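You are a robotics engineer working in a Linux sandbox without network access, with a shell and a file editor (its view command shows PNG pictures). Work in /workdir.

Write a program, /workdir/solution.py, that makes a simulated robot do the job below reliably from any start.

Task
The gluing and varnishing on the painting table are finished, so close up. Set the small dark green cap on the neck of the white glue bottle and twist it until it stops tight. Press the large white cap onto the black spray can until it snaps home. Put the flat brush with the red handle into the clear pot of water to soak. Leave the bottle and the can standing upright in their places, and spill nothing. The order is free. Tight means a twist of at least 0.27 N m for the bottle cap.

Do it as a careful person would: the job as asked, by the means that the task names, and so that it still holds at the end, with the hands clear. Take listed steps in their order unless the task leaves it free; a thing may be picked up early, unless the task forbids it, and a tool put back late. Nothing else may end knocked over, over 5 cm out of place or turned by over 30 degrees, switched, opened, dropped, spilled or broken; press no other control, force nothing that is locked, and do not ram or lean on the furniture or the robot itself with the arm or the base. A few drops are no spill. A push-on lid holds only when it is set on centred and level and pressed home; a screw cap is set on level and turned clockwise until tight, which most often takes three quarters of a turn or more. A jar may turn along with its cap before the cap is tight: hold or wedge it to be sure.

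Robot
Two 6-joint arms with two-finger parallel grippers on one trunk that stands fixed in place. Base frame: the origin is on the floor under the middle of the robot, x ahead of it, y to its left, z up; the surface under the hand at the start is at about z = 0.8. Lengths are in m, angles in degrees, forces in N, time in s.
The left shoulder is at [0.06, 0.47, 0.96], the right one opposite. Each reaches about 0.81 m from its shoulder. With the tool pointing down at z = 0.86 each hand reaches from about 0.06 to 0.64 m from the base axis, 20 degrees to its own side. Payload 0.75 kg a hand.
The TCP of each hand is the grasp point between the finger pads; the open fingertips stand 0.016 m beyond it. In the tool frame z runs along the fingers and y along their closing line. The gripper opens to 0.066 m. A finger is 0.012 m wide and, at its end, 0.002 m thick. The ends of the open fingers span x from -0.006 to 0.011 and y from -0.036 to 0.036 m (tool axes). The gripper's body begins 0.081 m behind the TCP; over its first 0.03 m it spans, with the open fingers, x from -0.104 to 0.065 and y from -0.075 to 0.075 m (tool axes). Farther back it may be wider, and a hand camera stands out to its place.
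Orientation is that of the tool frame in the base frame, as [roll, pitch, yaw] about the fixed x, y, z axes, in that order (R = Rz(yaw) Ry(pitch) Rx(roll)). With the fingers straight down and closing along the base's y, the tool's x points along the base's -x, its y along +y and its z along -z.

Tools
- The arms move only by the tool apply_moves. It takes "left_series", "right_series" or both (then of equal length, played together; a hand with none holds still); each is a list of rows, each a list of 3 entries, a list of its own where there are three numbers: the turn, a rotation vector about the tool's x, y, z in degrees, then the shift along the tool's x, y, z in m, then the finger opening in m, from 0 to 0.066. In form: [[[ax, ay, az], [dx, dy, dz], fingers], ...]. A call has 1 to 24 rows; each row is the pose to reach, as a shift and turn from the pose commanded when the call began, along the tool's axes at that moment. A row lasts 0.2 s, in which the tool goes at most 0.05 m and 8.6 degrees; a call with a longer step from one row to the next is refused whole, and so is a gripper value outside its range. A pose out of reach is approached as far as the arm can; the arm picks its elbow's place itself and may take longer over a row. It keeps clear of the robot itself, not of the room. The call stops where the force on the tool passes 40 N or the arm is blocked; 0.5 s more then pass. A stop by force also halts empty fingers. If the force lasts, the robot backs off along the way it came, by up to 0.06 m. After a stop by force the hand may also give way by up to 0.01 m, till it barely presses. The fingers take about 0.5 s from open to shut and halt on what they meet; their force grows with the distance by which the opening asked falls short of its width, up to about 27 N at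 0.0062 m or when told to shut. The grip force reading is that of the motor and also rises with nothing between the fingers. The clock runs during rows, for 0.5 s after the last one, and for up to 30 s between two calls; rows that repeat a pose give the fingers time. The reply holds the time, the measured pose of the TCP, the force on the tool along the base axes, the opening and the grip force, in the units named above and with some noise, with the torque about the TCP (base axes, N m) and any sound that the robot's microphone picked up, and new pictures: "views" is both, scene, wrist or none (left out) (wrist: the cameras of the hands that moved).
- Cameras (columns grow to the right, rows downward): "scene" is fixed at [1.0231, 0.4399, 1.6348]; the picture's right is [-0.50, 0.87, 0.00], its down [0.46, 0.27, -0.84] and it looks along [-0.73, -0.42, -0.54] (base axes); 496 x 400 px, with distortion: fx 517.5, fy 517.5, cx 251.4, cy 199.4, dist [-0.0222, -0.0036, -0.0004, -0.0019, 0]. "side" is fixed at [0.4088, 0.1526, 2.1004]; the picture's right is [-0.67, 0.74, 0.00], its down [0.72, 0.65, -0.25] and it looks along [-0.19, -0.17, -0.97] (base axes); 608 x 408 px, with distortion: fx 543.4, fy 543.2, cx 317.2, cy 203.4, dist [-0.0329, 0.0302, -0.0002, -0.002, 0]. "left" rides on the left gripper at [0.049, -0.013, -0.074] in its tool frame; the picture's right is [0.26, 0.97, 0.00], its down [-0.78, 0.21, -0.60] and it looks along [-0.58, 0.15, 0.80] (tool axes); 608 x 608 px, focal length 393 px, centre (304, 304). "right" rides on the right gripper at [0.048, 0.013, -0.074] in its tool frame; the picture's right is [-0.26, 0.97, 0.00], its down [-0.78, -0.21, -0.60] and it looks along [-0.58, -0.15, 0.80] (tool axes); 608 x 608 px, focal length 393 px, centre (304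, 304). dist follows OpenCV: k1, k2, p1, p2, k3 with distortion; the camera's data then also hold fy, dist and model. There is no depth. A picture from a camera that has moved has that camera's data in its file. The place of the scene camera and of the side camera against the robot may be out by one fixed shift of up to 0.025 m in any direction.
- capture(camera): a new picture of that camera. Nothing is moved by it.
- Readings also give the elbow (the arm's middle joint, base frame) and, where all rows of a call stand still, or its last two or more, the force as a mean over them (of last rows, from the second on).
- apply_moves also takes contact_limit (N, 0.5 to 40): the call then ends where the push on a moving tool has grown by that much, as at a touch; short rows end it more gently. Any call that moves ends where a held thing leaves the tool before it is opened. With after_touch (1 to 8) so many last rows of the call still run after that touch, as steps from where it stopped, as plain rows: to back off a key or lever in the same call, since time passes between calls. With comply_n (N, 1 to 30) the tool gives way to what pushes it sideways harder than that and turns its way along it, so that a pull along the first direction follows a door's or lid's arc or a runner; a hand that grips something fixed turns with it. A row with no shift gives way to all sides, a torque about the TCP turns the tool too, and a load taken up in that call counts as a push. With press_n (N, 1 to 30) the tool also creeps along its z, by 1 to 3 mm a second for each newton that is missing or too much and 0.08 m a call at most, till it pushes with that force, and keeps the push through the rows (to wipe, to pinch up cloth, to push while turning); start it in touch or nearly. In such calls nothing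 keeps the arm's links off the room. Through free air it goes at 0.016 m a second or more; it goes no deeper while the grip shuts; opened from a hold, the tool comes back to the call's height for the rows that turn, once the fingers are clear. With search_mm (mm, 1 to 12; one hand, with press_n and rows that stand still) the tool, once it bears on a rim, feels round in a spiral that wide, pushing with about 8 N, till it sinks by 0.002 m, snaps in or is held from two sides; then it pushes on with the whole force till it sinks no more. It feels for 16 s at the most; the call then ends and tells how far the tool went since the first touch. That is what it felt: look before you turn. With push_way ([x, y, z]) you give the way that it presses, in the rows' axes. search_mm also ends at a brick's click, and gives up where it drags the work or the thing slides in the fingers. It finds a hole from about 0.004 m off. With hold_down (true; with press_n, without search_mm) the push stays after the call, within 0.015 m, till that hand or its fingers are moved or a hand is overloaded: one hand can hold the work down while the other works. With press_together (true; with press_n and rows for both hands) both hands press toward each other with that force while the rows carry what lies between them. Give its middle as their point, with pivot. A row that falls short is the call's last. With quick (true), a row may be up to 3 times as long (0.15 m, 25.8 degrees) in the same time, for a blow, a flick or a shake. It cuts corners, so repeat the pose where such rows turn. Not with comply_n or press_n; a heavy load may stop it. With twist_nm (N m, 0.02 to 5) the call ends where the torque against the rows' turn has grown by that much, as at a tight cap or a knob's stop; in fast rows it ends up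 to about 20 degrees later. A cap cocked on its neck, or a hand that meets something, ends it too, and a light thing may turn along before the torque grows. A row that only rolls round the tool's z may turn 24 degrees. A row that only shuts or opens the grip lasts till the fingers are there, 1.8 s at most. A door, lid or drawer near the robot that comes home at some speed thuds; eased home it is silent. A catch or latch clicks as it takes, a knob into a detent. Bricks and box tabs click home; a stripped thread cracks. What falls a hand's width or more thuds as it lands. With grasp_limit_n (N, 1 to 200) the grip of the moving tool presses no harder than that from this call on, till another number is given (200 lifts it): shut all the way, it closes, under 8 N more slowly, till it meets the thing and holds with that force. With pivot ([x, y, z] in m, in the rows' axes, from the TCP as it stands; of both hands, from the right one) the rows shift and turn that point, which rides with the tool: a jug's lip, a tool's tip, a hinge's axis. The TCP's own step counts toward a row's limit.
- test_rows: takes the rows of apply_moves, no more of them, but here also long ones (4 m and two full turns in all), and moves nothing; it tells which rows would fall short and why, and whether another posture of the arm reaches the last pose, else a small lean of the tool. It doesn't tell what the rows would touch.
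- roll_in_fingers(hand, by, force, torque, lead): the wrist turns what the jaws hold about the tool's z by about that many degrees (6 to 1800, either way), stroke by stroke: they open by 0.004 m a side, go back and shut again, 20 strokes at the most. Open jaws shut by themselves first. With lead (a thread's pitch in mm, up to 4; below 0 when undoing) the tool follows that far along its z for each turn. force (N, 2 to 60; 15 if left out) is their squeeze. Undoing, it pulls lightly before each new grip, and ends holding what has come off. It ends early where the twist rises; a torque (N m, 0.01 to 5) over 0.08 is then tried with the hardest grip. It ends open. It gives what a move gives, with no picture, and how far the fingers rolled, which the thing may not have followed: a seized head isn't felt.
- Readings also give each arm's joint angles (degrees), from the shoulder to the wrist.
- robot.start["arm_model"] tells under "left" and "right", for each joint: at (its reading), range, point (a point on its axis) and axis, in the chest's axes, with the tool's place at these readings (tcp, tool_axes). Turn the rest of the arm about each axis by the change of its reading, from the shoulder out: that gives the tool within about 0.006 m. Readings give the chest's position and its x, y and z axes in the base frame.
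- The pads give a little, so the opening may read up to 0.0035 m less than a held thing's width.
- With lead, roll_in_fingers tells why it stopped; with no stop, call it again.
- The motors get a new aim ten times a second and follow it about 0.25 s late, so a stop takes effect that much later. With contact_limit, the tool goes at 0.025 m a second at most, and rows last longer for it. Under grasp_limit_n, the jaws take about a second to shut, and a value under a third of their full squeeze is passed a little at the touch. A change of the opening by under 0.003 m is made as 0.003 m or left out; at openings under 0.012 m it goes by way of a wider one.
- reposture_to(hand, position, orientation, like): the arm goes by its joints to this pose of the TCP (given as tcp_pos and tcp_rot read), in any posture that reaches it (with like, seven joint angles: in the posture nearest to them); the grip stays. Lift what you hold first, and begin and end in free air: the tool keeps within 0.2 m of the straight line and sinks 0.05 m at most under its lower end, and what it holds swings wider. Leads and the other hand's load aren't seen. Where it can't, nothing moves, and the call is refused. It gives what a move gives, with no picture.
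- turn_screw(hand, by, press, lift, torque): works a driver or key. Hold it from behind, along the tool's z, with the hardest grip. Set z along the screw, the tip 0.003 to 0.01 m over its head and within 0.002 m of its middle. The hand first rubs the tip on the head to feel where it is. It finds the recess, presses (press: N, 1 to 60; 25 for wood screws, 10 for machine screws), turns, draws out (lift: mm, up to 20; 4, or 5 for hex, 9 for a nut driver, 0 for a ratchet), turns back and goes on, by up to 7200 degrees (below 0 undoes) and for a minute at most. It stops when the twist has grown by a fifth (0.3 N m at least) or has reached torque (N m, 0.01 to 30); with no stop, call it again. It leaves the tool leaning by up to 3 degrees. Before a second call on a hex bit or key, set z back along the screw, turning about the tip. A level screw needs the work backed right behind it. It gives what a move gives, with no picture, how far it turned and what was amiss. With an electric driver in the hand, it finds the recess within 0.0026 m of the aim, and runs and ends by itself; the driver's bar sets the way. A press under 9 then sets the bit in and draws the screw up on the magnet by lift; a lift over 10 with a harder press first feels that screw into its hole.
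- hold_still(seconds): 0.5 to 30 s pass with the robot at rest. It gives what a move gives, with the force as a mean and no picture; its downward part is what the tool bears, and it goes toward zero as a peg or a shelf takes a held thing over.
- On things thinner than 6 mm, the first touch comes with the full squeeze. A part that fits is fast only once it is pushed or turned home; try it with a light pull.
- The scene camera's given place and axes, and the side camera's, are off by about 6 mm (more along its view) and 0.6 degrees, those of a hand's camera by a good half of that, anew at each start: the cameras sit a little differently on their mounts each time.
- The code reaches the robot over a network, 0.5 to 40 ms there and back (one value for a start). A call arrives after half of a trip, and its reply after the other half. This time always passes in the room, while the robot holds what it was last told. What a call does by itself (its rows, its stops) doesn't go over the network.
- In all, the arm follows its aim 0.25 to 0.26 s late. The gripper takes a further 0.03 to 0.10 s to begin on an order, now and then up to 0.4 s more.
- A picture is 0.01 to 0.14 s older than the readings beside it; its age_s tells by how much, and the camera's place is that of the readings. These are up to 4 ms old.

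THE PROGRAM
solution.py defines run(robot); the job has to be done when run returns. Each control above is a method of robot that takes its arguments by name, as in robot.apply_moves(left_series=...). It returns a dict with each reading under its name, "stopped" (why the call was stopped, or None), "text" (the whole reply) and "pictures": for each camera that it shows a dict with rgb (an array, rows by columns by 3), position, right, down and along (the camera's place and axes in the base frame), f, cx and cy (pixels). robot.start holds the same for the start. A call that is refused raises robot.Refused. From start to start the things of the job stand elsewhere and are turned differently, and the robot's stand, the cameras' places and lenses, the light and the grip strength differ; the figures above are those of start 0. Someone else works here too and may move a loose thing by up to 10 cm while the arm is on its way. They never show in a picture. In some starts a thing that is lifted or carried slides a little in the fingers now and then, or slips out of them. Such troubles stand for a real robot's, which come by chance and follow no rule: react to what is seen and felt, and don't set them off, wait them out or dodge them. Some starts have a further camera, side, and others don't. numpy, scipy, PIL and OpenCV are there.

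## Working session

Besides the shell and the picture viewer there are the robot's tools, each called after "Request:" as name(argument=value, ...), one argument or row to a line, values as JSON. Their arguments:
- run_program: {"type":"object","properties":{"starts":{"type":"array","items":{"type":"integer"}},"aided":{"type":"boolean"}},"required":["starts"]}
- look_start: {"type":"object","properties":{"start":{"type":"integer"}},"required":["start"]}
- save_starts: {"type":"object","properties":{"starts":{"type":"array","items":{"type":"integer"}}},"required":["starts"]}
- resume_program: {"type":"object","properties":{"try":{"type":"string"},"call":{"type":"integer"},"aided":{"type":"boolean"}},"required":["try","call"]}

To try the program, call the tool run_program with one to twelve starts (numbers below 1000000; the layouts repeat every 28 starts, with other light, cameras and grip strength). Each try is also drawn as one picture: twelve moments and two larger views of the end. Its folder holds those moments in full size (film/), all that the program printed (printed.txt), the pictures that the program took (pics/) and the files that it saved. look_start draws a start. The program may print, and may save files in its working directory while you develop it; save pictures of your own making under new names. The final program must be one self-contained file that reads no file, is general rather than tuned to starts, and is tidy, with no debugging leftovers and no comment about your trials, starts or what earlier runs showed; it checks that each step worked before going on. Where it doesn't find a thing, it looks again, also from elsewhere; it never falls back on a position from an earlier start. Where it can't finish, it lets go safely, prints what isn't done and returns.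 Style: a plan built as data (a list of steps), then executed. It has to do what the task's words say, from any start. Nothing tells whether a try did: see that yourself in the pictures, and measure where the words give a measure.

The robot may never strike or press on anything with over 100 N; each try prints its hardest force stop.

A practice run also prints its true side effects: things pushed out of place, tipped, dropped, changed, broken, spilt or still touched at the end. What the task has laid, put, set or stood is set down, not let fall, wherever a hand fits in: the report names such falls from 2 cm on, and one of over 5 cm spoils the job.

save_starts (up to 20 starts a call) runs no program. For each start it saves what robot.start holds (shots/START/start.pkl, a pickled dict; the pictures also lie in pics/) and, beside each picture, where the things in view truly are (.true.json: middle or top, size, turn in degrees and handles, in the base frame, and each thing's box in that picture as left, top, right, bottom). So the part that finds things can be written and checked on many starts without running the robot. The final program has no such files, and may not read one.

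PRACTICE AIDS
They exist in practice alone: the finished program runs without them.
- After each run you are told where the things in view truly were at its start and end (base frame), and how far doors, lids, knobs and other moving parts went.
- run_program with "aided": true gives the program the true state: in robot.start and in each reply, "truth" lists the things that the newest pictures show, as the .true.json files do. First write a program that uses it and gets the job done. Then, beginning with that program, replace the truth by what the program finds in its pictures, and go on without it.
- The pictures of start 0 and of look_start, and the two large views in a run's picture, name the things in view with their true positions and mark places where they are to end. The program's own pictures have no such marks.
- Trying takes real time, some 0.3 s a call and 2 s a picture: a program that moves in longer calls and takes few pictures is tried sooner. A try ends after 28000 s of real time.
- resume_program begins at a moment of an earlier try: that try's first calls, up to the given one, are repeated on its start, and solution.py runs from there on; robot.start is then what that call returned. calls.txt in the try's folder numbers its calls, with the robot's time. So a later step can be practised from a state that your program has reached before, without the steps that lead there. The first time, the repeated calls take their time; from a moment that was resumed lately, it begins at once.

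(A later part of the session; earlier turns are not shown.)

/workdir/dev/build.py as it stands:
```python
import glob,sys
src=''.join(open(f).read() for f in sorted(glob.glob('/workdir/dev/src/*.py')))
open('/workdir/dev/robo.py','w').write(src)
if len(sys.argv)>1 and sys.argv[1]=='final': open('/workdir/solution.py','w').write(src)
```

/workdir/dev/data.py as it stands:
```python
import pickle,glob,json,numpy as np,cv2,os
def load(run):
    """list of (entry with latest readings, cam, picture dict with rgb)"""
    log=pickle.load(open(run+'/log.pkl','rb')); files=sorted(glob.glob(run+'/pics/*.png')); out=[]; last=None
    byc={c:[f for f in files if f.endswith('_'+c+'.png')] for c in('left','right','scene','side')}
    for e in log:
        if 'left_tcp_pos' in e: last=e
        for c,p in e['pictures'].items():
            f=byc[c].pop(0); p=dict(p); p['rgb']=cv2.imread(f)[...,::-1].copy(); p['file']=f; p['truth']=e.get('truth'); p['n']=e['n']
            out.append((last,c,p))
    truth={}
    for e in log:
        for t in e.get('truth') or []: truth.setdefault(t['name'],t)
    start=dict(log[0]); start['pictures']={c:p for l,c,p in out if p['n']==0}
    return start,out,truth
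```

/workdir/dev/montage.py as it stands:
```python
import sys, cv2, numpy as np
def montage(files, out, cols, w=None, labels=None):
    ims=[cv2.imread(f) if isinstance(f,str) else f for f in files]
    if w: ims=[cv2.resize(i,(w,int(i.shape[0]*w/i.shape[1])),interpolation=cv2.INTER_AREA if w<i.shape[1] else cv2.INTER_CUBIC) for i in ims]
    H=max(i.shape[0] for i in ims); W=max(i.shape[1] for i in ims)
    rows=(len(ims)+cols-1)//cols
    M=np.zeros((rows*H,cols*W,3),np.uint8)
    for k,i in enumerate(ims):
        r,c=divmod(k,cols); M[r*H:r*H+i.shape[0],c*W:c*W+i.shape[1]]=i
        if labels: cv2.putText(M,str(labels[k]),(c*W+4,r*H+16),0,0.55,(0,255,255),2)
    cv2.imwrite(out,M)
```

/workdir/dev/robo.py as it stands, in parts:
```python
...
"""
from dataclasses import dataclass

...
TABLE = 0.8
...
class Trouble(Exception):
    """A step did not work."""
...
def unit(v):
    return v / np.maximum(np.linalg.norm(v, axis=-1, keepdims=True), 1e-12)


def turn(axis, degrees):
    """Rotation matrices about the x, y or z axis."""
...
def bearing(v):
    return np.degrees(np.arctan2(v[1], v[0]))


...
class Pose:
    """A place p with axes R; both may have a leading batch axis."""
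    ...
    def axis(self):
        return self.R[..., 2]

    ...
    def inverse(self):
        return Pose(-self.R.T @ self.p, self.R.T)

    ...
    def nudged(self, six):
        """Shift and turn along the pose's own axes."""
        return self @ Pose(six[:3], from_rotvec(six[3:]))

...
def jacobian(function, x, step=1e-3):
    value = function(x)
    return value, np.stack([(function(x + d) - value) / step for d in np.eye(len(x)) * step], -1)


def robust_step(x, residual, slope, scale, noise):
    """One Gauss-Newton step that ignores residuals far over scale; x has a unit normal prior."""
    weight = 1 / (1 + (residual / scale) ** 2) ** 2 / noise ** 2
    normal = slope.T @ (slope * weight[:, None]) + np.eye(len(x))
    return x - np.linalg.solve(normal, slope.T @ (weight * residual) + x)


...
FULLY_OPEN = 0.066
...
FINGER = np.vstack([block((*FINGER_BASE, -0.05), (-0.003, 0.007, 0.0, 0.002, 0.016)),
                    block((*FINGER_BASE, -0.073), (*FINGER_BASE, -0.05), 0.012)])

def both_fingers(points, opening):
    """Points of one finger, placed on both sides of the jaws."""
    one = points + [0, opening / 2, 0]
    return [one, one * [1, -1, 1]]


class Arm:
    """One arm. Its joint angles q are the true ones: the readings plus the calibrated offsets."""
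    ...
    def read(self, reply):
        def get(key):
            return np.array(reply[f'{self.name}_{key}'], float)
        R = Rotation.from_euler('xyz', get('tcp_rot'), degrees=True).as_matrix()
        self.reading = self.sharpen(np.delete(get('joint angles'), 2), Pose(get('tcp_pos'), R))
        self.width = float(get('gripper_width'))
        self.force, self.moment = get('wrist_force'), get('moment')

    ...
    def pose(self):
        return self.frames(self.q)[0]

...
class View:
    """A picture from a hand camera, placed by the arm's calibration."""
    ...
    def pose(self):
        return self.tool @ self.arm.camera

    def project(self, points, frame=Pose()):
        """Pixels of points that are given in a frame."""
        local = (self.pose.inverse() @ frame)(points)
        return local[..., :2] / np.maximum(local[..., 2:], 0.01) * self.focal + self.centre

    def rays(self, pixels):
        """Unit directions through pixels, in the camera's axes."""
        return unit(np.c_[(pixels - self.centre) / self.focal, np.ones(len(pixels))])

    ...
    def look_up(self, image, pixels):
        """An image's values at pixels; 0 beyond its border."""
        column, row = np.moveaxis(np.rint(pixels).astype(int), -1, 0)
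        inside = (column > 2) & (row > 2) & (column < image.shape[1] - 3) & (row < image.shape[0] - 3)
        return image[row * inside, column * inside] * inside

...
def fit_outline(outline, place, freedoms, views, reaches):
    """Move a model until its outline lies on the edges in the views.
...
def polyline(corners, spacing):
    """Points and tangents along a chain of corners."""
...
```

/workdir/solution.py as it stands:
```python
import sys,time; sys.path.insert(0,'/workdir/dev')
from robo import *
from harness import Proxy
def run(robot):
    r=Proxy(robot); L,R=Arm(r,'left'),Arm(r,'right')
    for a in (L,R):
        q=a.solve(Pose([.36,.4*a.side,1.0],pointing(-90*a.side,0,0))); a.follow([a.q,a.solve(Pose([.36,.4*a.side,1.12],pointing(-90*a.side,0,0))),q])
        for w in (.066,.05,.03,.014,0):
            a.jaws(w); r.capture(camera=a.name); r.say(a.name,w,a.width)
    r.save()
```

```bash
cd /workdir/dev; python - <<'E'
f='src/2_arm.py'; s=open(f).read()
s=s.replace("""

def both_fingers(""","""FINGER_OUTLINE = np.array([[13.7, 15.45, -15.2], [7.4, 2.1, 16.0], [7.4, 0.07, 16.0],
                           [-2.3, -0.04, 15.85], [-17.15, 4.05, -25.2]]) / 1000
PAD_MIDDLE = np.array([0.0025, 0.0, 0.0])


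def both_fingers(""",1)
open(f,'w').write(s)
E
cat > src/4_calibration.py <<'E'
# ---------------------------------------------------------------- calibration

def calibrate_camera(arm, views):
    """Find the camera's place on the hand from the open fingers, which stay sharp in a mean picture."""
    mean = copy(views[0])
    mean.image, mean.free = np.mean([v.image for v in views], 0), np.ones_like(mean.free)
    sides = [polyline(corners, 0.0012) for corners in both_fingers(FINGER_OUTLINE, FULLY_OPEN)]
    outline = [np.vstack(parts) for parts in zip(*sides)]
    spread = np.array([0.004, 0.004, 0.004, 0.5, 0.5, 0.5])
    camera, tool = mean.pose, mean.tool

    def fit(guess):
        def place(x):
            return camera @ camera.nudged((guess + x) * spread).inverse() @ tool
        return fit_outline(lambda eye: outline, place, 6, [mean], (20, 12, 8, 5, 3))

    fingers, support = max((fit(sign * d) for d in np.eye(6)[:3] for sign in (1, -1)),
                           key=lambda found: found[1])
    if support < 0.8:
        raise Trouble(f'the {arm.name} camera does not show its fingers')
    arm.camera = fingers.inverse() @ camera


def features(view):
    """Rays, descriptors and 'lies on wood' flags of a view's feature points."""
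    grey = cv2.cvtColor(view.rgb, cv2.COLOR_RGB2GRAY)
    sift = cv2.SIFT_create(1500, contrastThreshold=0.012, enable_precise_upscale=True)
    keys, descriptors = sift.detectAndCompute(grey, view.free)
    if len(keys) < 2:
        return np.zeros((2, 3)), np.zeros((2, 128)), np.zeros(2, bool)
    pixels = np.array([key.pt for key in keys])
    red, _, blue = cv2.blur(view.image, (11, 11))[tuple(pixels[:, ::-1].astype(int).T)].T
    return (view.rays(pixels), np.sqrt(descriptors / descriptors.sum(1, keepdims=True)),
            (red > 1.15 * blue) & (red > 70))


def match(a, b):
    """Index pairs of descriptors that are clearly each other's best match."""
    likeness = a @ b.T
    best = likeness.argmax(1)
    second, first = np.partition(likeness, -2, axis=1)[:, -2:].T
    good = (1 - first < 0.56 * (1 - second)) & (likeness.argmax(0)[best] == np.arange(len(a)))
    return np.nonzero(good)[0], best[good]


def calibrate_joints(arms, views):
    """Find the joint offsets at which all views agree with each other and with the table's plane."""
    found = [features(view) for view in views]
    rows = []
    for i, j in combinations(range(len(views)), 2):
        if np.linalg.norm(views[i].pose.p - views[j].pose.p) > 0.03:
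            (rays_a, a, wood_a), (rays_b, b, wood_b) = found[i], found[j]
            m, n = match(a, b)
            if len(m) >= 10:
                pairs = np.c_[np.full((len(m), 2), (i, j)), rays_a[m], rays_b[n], wood_a[m] & wood_b[n]]
                rows.append(pairs[::len(m) // 120 + 1])
    if len(rows) < len(views):
        raise Trouble('the pictures have too little in common')
    rows = np.vstack(rows)
    (first, second), wood = rows[:, :2].T.astype(int), rows[:, 8] > 0
    spread = np.array([0.7, 0.7, 0.7, 2.5, 2.5, 2.5])

    def errors(x):
        """Pixel distances from the epipolar lines, and along them for points on the table."""
        for arm, offsets in zip(arms, x.reshape(2, 6)):
            arm.offsets = offsets * spread
        poses = [view.pose for view in views]
        p, R = np.array([c.p for c in poses]), np.array([c.R for c in poses])
        a = np.einsum('nij,nj->ni', R[first], rows[:, 2:5])
        b = np.einsum('nij,nj->ni', R[second], rows[:, 5:8])
        baseline = unit(p[second] - p[first])
        normal_a, normal_b = np.cross(baseline, a), np.cross(baseline, b)
        across = (normal_a * b).sum(1) / np.sqrt((normal_a ** 2 + normal_b ** 2).sum(1))
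        hits = p[first] + a * ((TABLE - p[first, 2]) / np.minimum(a[:, 2], -0.05))[:, None]
        along = (np.cross(unit(hits - p[second]), b) * unit(normal_b)).sum(1)
        return np.r_[across, 0.7 * along[wood]] * views[0].focal

    x = np.zeros(12)
    for scale in (32, 24, 16, 12, 8, 6, 4, 3, 2, 1.4, 1, 0.7, 0.5, 0.5, 0.5):
        x = robust_step(x, *jacobian(errors, x), scale, max(scale, 1.5))
    if np.mean(np.abs(errors(x)[:len(rows)]) < 1) < 0.4:
        raise Trouble('the pictures do not agree with each other')


E
sed -i 's/^from dataclasses import dataclass/from copy import copy\nfrom dataclasses import dataclass\nfrom itertools import combinations/' src/1_geometry.py
python build.py
cat > off.py <<'E'
from robo import *
import robo
from data import *
import time
np.set_printoptions(precision=2,suppress=True,linewidth=200)
def cover(v):
    for f in both_fingers(FINGER[FINGER[:,2]>-.06],v.opening): v.cover(f,v.tool)
def prep(run,cache=True,n=34):
    start,P,T=load(run)
    class Rb: pass
    Rb.start=start
    arms={h:Arm(Rb,h) for h in('left','right')}; V=[]
    for l,c,p in P:
        if c in arms and p['n']<=n:
            arms[c].read(l); V.append(View(arms[c],p)); V[-1].file=p['file']
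    f=run+'/cal2.pkl'
    if cache and os.path.exists(f):
        for a,(o,p,R) in zip(arms.values(),pickle.load(open(f,'rb'))): a.offsets=o; a.camera=Pose(p,R)
        for v in V: cover(v)
    else:
        for a in arms.values(): calibrate_camera(a,[v for v in V if v.arm is a])
        for v in V: cover(v)
        calibrate_joints(list(arms.values()),V)
        pickle.dump([(a.offsets,a.camera.p,a.camera.R) for a in arms.values()],open(f,'wb'))
    return arms,V,T
if __name__=='__main__':
    import sys
    for run in sys.argv[1:]:
        t=time.time(); arms,V,T=prep(run,False); print(run,time.time()-t,*[a.offsets for a in arms.values()])
E
python off.py ../runs/01[235]_*; python -c "
import pickle,numpy as np;np.set_printoptions(precision=2,suppress=True,linewidth=200);print(pickle.load(open('../runs/004_start1/cal.pkl','rb'))[0])"
```

```text
../runs/012_start0 3.8132431507110596 [-0.19 -0.05 -0.32  0.26  0.25  1.67] [ 0.09  0.15 -0.32 -0.33  0.45 -0.99]
../runs/012_start1 3.8812196254730225 [ 0.13 -0.14 -0.06 -1.1   0.92 -0.95] [-0.22 -0.36  0.5   0.45 -0.53 -1.34]
../runs/013_start2 3.670443534851074 [-0.19  1.03 -0.65  1.22 -0.43  1.22] [-0.72  0.4  -0.53  2.81 -0.48 -2.99]
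../runs/013_start3 3.792412757873535 [-0.05 -0.29  0.01  1.03 -1.61 -2.35] [ 0.46  0.46 -0.38 -3.36  0.51  1.32]
../runs/015_start4 3.488492250442505 [-0.46  1.13 -0.67  1.12  0.99 -2.98] [-0.1   0.31 -0.14  1.9  -0.35 -1.23]
../runs/015_start5 3.742473840713501 [-0.53 -0.07 -0.26  0.66 -0.75 -0.81] [ 1.14  0.38 -0.7  -3.51 -1.56 -5.45]
[[ 0.25 -0.21  0.27 -1.13  0.8  -0.49  0.    0.01 -0.08  0.1   0.08  0.    1.38  4.62  1.11  0.11 -0.27 -0.04]
 [ 0.   -0.39  0.62  0.47 -0.59 -0.93  0.   -0.01 -0.01 -0.04  0.03  0.   -3.13 -1.33  1.15  0.08  0.11 -0.02]]
```

```bash
cd /workdir/dev; cat > src/5_things.py <<'E'
# ---------------------------------------------------------------- the things

class Round:
    """A round thing about its z axis. Profile and rings are (radius, height) pairs in mm."""

    def __init__(self, profile, rings, clear=False):
        self.profile, self.rings = np.array(profile) / 1000, np.array(rings) / 1000
        self.clear = clear
        self.radius, self.height = self.profile.max(0)
        section = np.vstack([[0, 0], self.profile, [0, self.height]])
        line = polyline(np.insert(section, 1, 0, axis=1), 0.006)[0]
        self.points = np.vstack([self.circle(r, z, 0.006)[0]
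                                 for r, z in np.vstack([line[:, ::2], self.profile])])

    @staticmethod
    def circle(radius, height, spacing):
        angle = np.linspace(0, 2 * np.pi, int(2 * np.pi * radius / spacing) + 4, endpoint=False)
        c, s = np.cos(angle), np.sin(angle)
        return np.c_[radius * c, radius * s, height + 0 * c], np.c_[-s, c, 0 * c]

    def radius_at(self, height):
        return np.interp(height, self.profile[:, 1], self.profile[:, 0], left=0, right=0)

    def outline(self, eye):
        """Points and tangents of the rings and of the silhouette, as far as the eye sees them."""
        parts = [self.circle(r, z, 0.003) for r, z in self.rings]
        wall, way = polyline(np.insert(self.profile, 1, 0, axis=1), 0.003)
        graze = (wall[:, 0] + way[:, 0] / way[:, 2] * (eye[2] - wall[:, 2])) / np.hypot(*eye[:2])
        keep = np.abs(graze) < 0.9
        for side in (1, -1):
            R = turn('z', bearing(eye) + side * np.degrees(np.arccos(graze[keep])))
            parts.append([np.einsum('nij,nj->ni', R, v[keep]) for v in (wall, way)])
        points, tangents = (np.vstack(v) for v in zip(*parts))
        if self.clear:
            return points, tangents
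        sight = points[:, None] + unit(eye - points)[:, None] * np.geomspace(0.002, 0.2, 20)[:, None]
        hidden = np.hypot(sight[..., 0], sight[..., 1]) < self.radius_at(sight[..., 2]) - 0.0004
        return points[~hidden.any(1)], tangents[~hidden.any(1)]


SHAPES = {
    'bottle': Round([(27, 0), (27, 95), (12, 140), (12, 157)],
                    [(27, 0), (27, 77), (27, 88), (12, 157)]),
    'bottle cap': Round([(15, 0), (15, 18)], [(15, 0), (15, 18)]),
    'can': Round([(32, 0), (32, 188), (29, 190), (20, 207), (14, 210), (14, 214), (6.5, 216),
                  (6.5, 229)], [(32, 0), (32, 188), (14, 214), (6.5, 229)]),
    'can cap': Round([(33, 0), (31.8, 20), (31.8, 54)], [(33, 0), (31.8, 54)]),
    'pot': Round([(46, 0), (46, 95), (42, 104), (42, 120)], [(46, 0), (46, 40), (42, 120)], True),
}


E
python build.py
cat > ev1.py <<'E'
from off import *
from montage import montage
import sys
NM={'bottle':'glue bottle','bottle cap':'bottle cap','can':'spray can','can cap':'spray can cap','pot':'brush pot'}
def draw(v,sh,pose,z=4,size=None,dots=True):
    pts,_=sh.outline((pose.inverse()@v.pose).p); uv=v.project(pts,pose); c=(uv.min(0)+uv.max(0))/2; s=size or int((uv.max(0)-uv.min(0)).max()/2+12)
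    z=440/(2*s); M=np.array([[z,0,220-c[0]*z],[0,z,220-c[1]*z]]); im=cv2.warpAffine(v.rgb[...,::-1],M,(440,440),flags=cv2.INTER_CUBIC)
    if dots:
      for u,f in zip(uv,v.look_up(v.free,uv)): cv2.circle(im,tuple(int(k) for k in np.rint((u*z+M[:,2])*8)),8,(0,0,255) if f else (255,0,0),-1,cv2.LINE_AA,3)
    return im
if __name__=='__main__':
  ims=[]
  for run in sys.argv[2:]:
    arms,V,T=prep(run); print(run)
    for n,tn in NM.items():
        sh=SHAPES[n]; p=np.array([*T[tn]['centre'][:2],TABLE]); o=[]
        for vs in (V,[v for v in V if v.arm.name=='left'],[v for v in V if v.arm.name=='right']):
            pose,sup=fit_outline(sh.outline,lambda x:Pose(p+x*[.005,.005,.003]),3,vs,(6,4,3,2)); o+=[(pose.p-p)*1e3,round(sup,2)]
            if vs is V: P=pose
        print('  %-10s'%n,*o)
        if n==sys.argv[1]:
            vs=sorted(V,key=lambda v:-v.look_up(v.free,v.project(sh.points,P)).mean()**3/np.linalg.norm(v.pose.p-p))[:4]
            ims+=[draw(v,sh,P) for v in vs]
  montage(ims[:12],'../view/a.png',4)
E
python ev1.py can ../runs/01[235]_*
```

```text
../runs/012_start0
  bottle     [ 2.02 -0.49  1.18] 0.7 [ 2.   -0.37  1.63] 0.7 [ 1.05 -4.98  2.07] 0.82
  bottle cap [ 1.28 -0.58  0.01] 0.63 [ 1.75 -0.24  0.9 ] 0.57 [ 1.   -1.95  0.79] 0.74
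  can        [ 1.11 -0.68  0.17] 0.66 [ 1.5  -2.09  0.31] 0.72 [ 1.07 -0.66  0.1 ] 0.65
  can cap    [ 0.69 -1.04 -0.19] 0.75 [ 1.21 -4.37 -2.86] 0.63 [ 0.57 -1.11  0.24] 0.82
  pot        [ 1.17 -1.39  1.35] 0.61 [ 1.8  -0.4   1.65] 0.63 [ 1.04 -1.25  1.2 ] 0.58
../runs/012_start1
  bottle     [-0.51  1.79  0.28] 0.72 [-0.85  1.96  1.19] 0.68 [-0.02  1.89 -0.45] 0.83
  bottle cap [-0.26  1.02 -0.61] 0.79 [-0.12  0.6  -1.6 ] 0.75 [-0.13  2.46 -1.47] 0.93
  can        [0.41 1.13 0.41] 0.73 [0.87 0.12 0.63] 0.72 [0.25 1.14 0.47] 0.74
  can cap    [ 1.03  0.92 -0.65] 0.9 [1.3  1.22 0.18] 0.93 [ 1.05  0.98 -1.05] 0.9
  pot        [0.51 0.93 1.43] 0.62 [0.4  1.11 1.6 ] 0.65 [0.22 0.42 1.66] 0.61
../runs/013_start2
  bottle     [-0.13 -1.42  1.01] 0.68 [ 0.98 -2.15 -0.03] 0.63 [-0.53 -0.35 -0.04] 0.85
  bottle cap [ 0.29 -0.25  0.62] 0.57 [ 0.93 -0.97  1.31] 0.48 [-0.17  2.67 -1.78] 0.82
  can        [1.56 2.77 0.01] 0.63 [ 1.05  1.68 -0.47] 0.66 [ 2.    2.98 -0.42] 0.64
  can cap    [ 2.13  2.22 -1.43] 0.74 [-0.91  7.52 -0.5 ] 0.73 [ 2.22  2.19 -1.03] 0.9
  pot        [0.51 1.34 0.82] 0.59 [ 0.62  0.52 -0.35] 0.53 [0.78 1.81 0.3 ] 0.68
../runs/013_start3
  bottle     [ 5.79 -3.14 -0.66] 0.7 [ 5.31 -2.31  0.39] 0.65 [ 5.53 -4.7   0.65] 0.83
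  bottle cap [ 4.85 -2.76  0.02] 0.68 [ 3.52 -2.88 -0.34] 0.49 [ 5.28 -2.31 -0.27] 0.95
  can        [ 3.78 -4.63 -0.27] 0.66 [ 3.88 -3.35 -0.25] 0.77 [ 2.66 -4.64  1.15] 0.55
  can cap    [ 2.15 -4.5  -1.75] 0.91 [ 2.99 -3.31 -1.27] 0.89 [ 1.84 -4.58 -0.96] 0.94
  pot        [ 4.38 -4.07  0.87] 0.64 [ 4.53 -3.55  0.96] 0.6 [ 3.68 -4.95  2.3 ] 0.66
../runs/015_start4
  bottle     [-3.34  0.9  -0.25] 0.69 [-2.7   0.21 -0.86] 0.73 [-3.59  2.23 -1.47] 0.76
  bottle cap [-3.55 -0.44 -0.61] 0.61 [-2.68 -0.2  -0.17] 0.55 [-4.06  1.56 -2.12] 0.79
  can        [-2.39  3.84  0.3 ] 0.58 [-3.06  2.1  -1.06] 0.76 [-0.08  4.16 -1.33] 0.51
  can cap    [-0.44  3.48 -1.12] 0.69 [-3.93  5.44 -0.13] 0.87 [-0.09  3.49 -1.16] 0.83
  pot        [-2.25  3.25  0.33] 0.58 [-1.67 -1.47 -3.83] 0.64 [-1.22  3.92 -0.75] 0.6
../runs/015_start5
  bottle     [6.64 1.16 1.39] 0.73 [5.24 1.45 1.9 ] 0.58 [ 6.51 -0.28  2.85] 0.85
  bottle cap [6.26 0.73 1.06] 0.69 [5.39 0.43 0.47] 0.49 [ 6.91  2.42 -0.02] 0.87
  can        [ 1.9  -1.44  0.34] 0.43 [ 7.59 -2.05 -1.36] 0.78 [ 1.37 -1.33  1.59] 0.41
  can cap    [4.25 1.51 0.72] 0.44 [9.01 0.98 0.35] 0.8 [2.27 1.3  0.35] 0.35
  pot        [ 3.46  0.15 -1.4 ] 0.46 [3.53 3.76 1.84] 0.47 [ 1.93 -1.63  0.91] 0.5
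```

View /workdir/view/a.png

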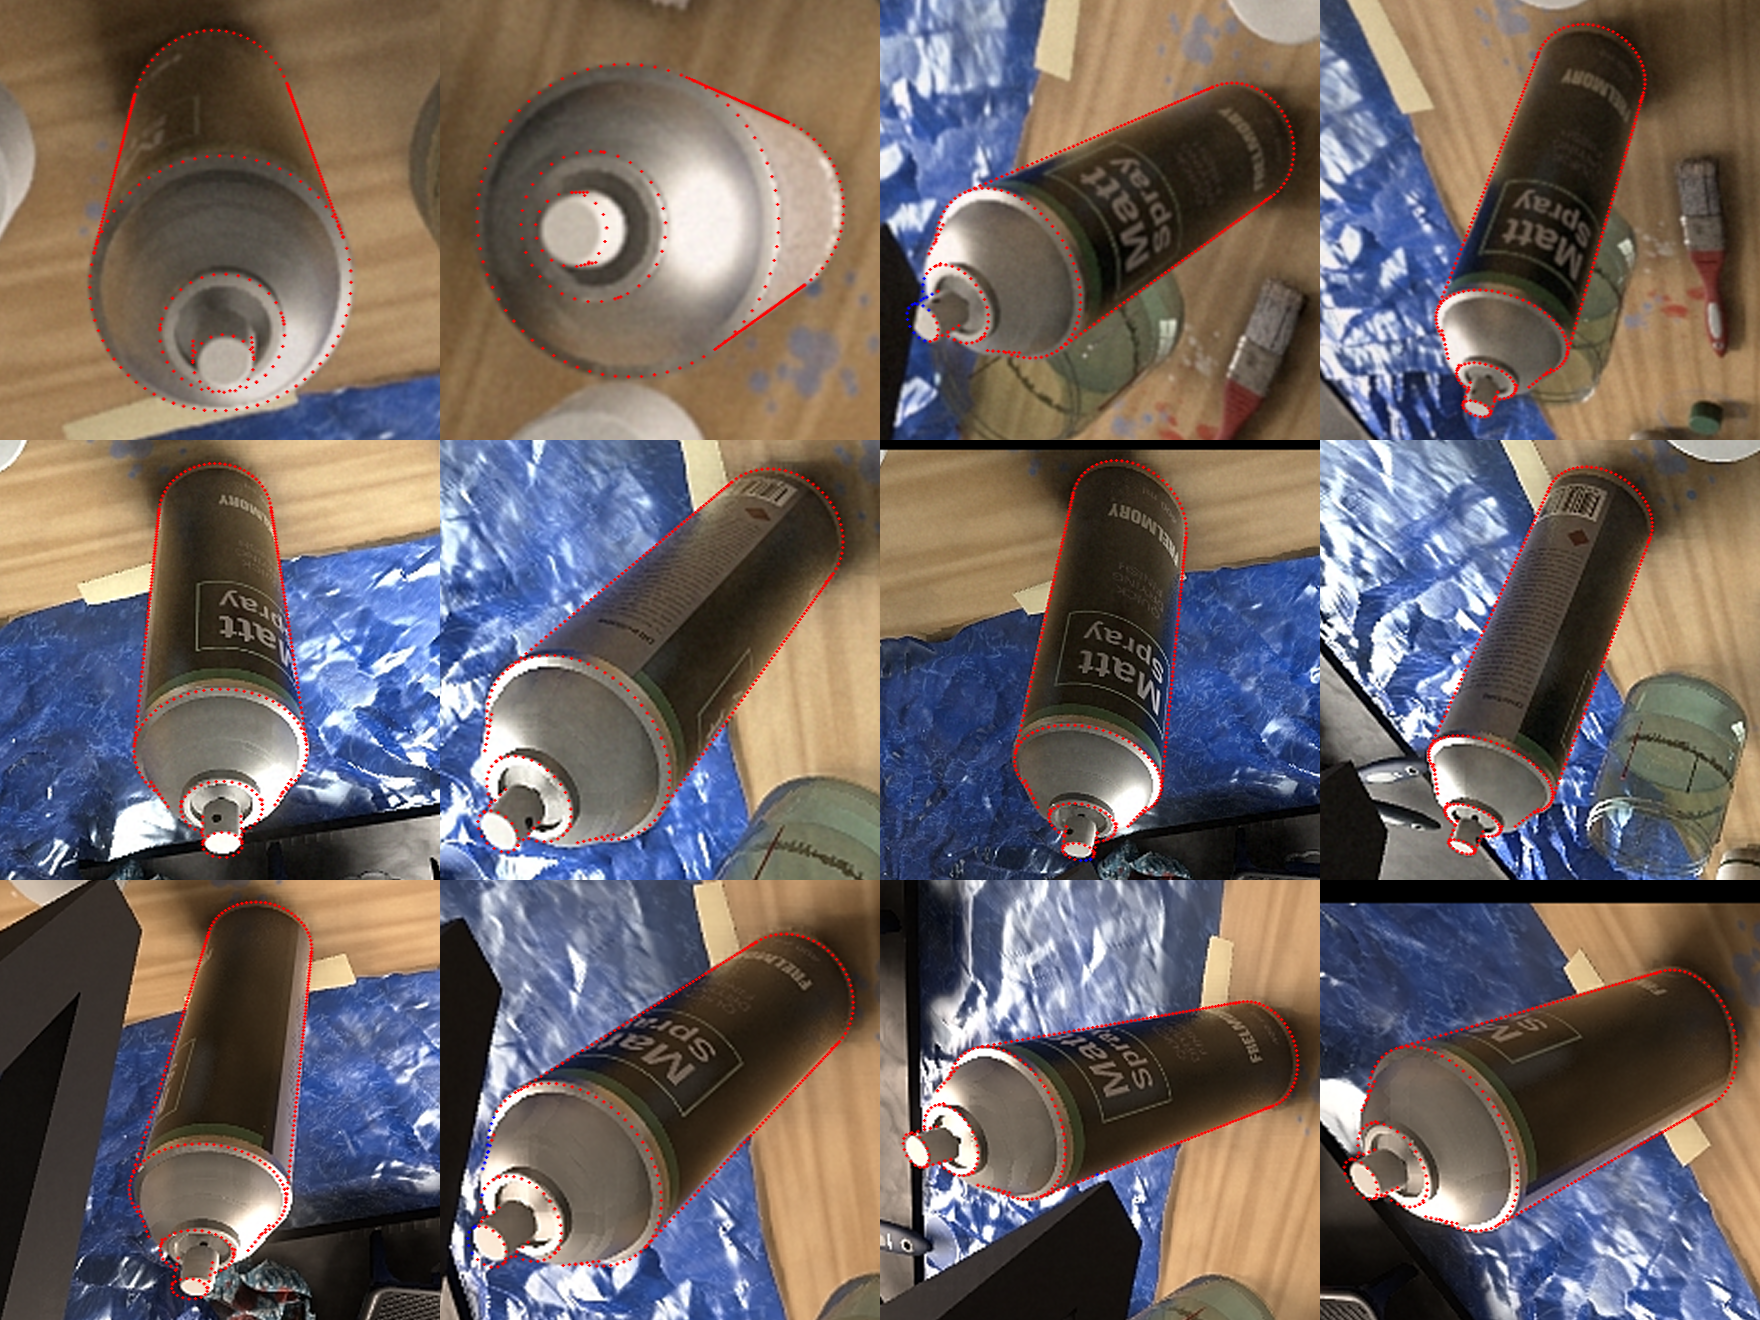

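```bash
cd /workdir; ls; ls dev dev/src runs; wc -l dev/src/*.py; cat dev/build.py dev/harness.py
```

```text
dev
pics
runs
shots
solution.py
start0
view
dev:
__pycache__
an1.py
an2.py
an3.py
an4.py
an5.py
an6.py
build.py
cal0.py
data.py
ev1.py
fing.py
fing2.py
fing3.py
finger.pkl
harness.py
last.py
lib0.py
lib1.py
montage.py
off.py
opt1.py
ov.py
prof.py
prof2.py
robo.py
sfm.py
src
t1.py

dev/src:
1_geometry.py
2_arm.py
3_vision.py
4_calibration.py
5_things.py

runs:
003_start0
004_start1
004_start30
005_start1
006_start1
007_start1
007_start30
008_start1
009_start1
010_start1
011_start1
012_start0
012_start1
013_start2
013_start3
014_start3
014_start4
015_start4
015_start5
016_start4
017_start4
  123 dev/src/1_geometry.py
  269 dev/src/2_arm.py
  105 dev/src/3_vision.py
   84 dev/src/4_calibration.py
   51 dev/src/5_things.py
  632 total
import glob,sys
src=''.join(open(f).read() for f in sorted(glob.glob('/workdir/dev/src/*.py')))
open('/workdir/dev/robo.py','w').write(src)
if len(sys.argv)>1 and sys.argv[1]=='final': open('/workdir/solution.py','w').write(src)
import pickle,time,numpy as np
class Proxy:
    """logs every call; dev only"""
    def __init__(s,robot):
        s._r=robot; s.start=robot.start; s.Refused=robot.Refused; s.log=[]; s.n=0; s.out=open('dev.txt','w'); s.truth={}; s.last=robot.start
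        s.keep('start',{},robot.start)
    def say(s,*a):
        print('%3d'%s.n,*[np.round(x,4).tolist() if isinstance(x,np.ndarray) else round(float(x),4) if isinstance(x,float) else x for x in a],file=s.out,flush=True)
    def keep(s,name,kw,r):
        e={k:v for k,v in r.items() if k not in('pictures',)}
        e['pictures']={c:{k:v for k,v in p.items() if k!='rgb'} for c,p in r.get('pictures',{}).items()}
        e['call']=name; e['n']=s.n; e['kw']=kw; s.log.append(e)
        for t in r.get('truth') or []: s.truth[t['name']]=t
    def save(s): pickle.dump(s.log,open('log.pkl','wb'))
    def __getattr__(s,name):
        f=getattr(s._r,name)
        def call(**kw):
            try: r=f(**kw)
            except s.Refused as e: s.say('REFUSED',name,str(e)); raise
            s.n+=1; s.keep(name,kw,r)
            if 'left_tcp_pos' in r: s.last=r
            keys=('time_s','tcp_pos','tcp_rot','wrist_force','mean force','moment','gripper_width','grasp_force','joint angles','elbow','chest','joints allow','taken')
            x=[l for l in r['text'].split('\n') if not any(k in l.split(':')[0] for k in keys)]
            if x and name!='capture': s.say('   >>',name,x)
            return r
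        return call
```

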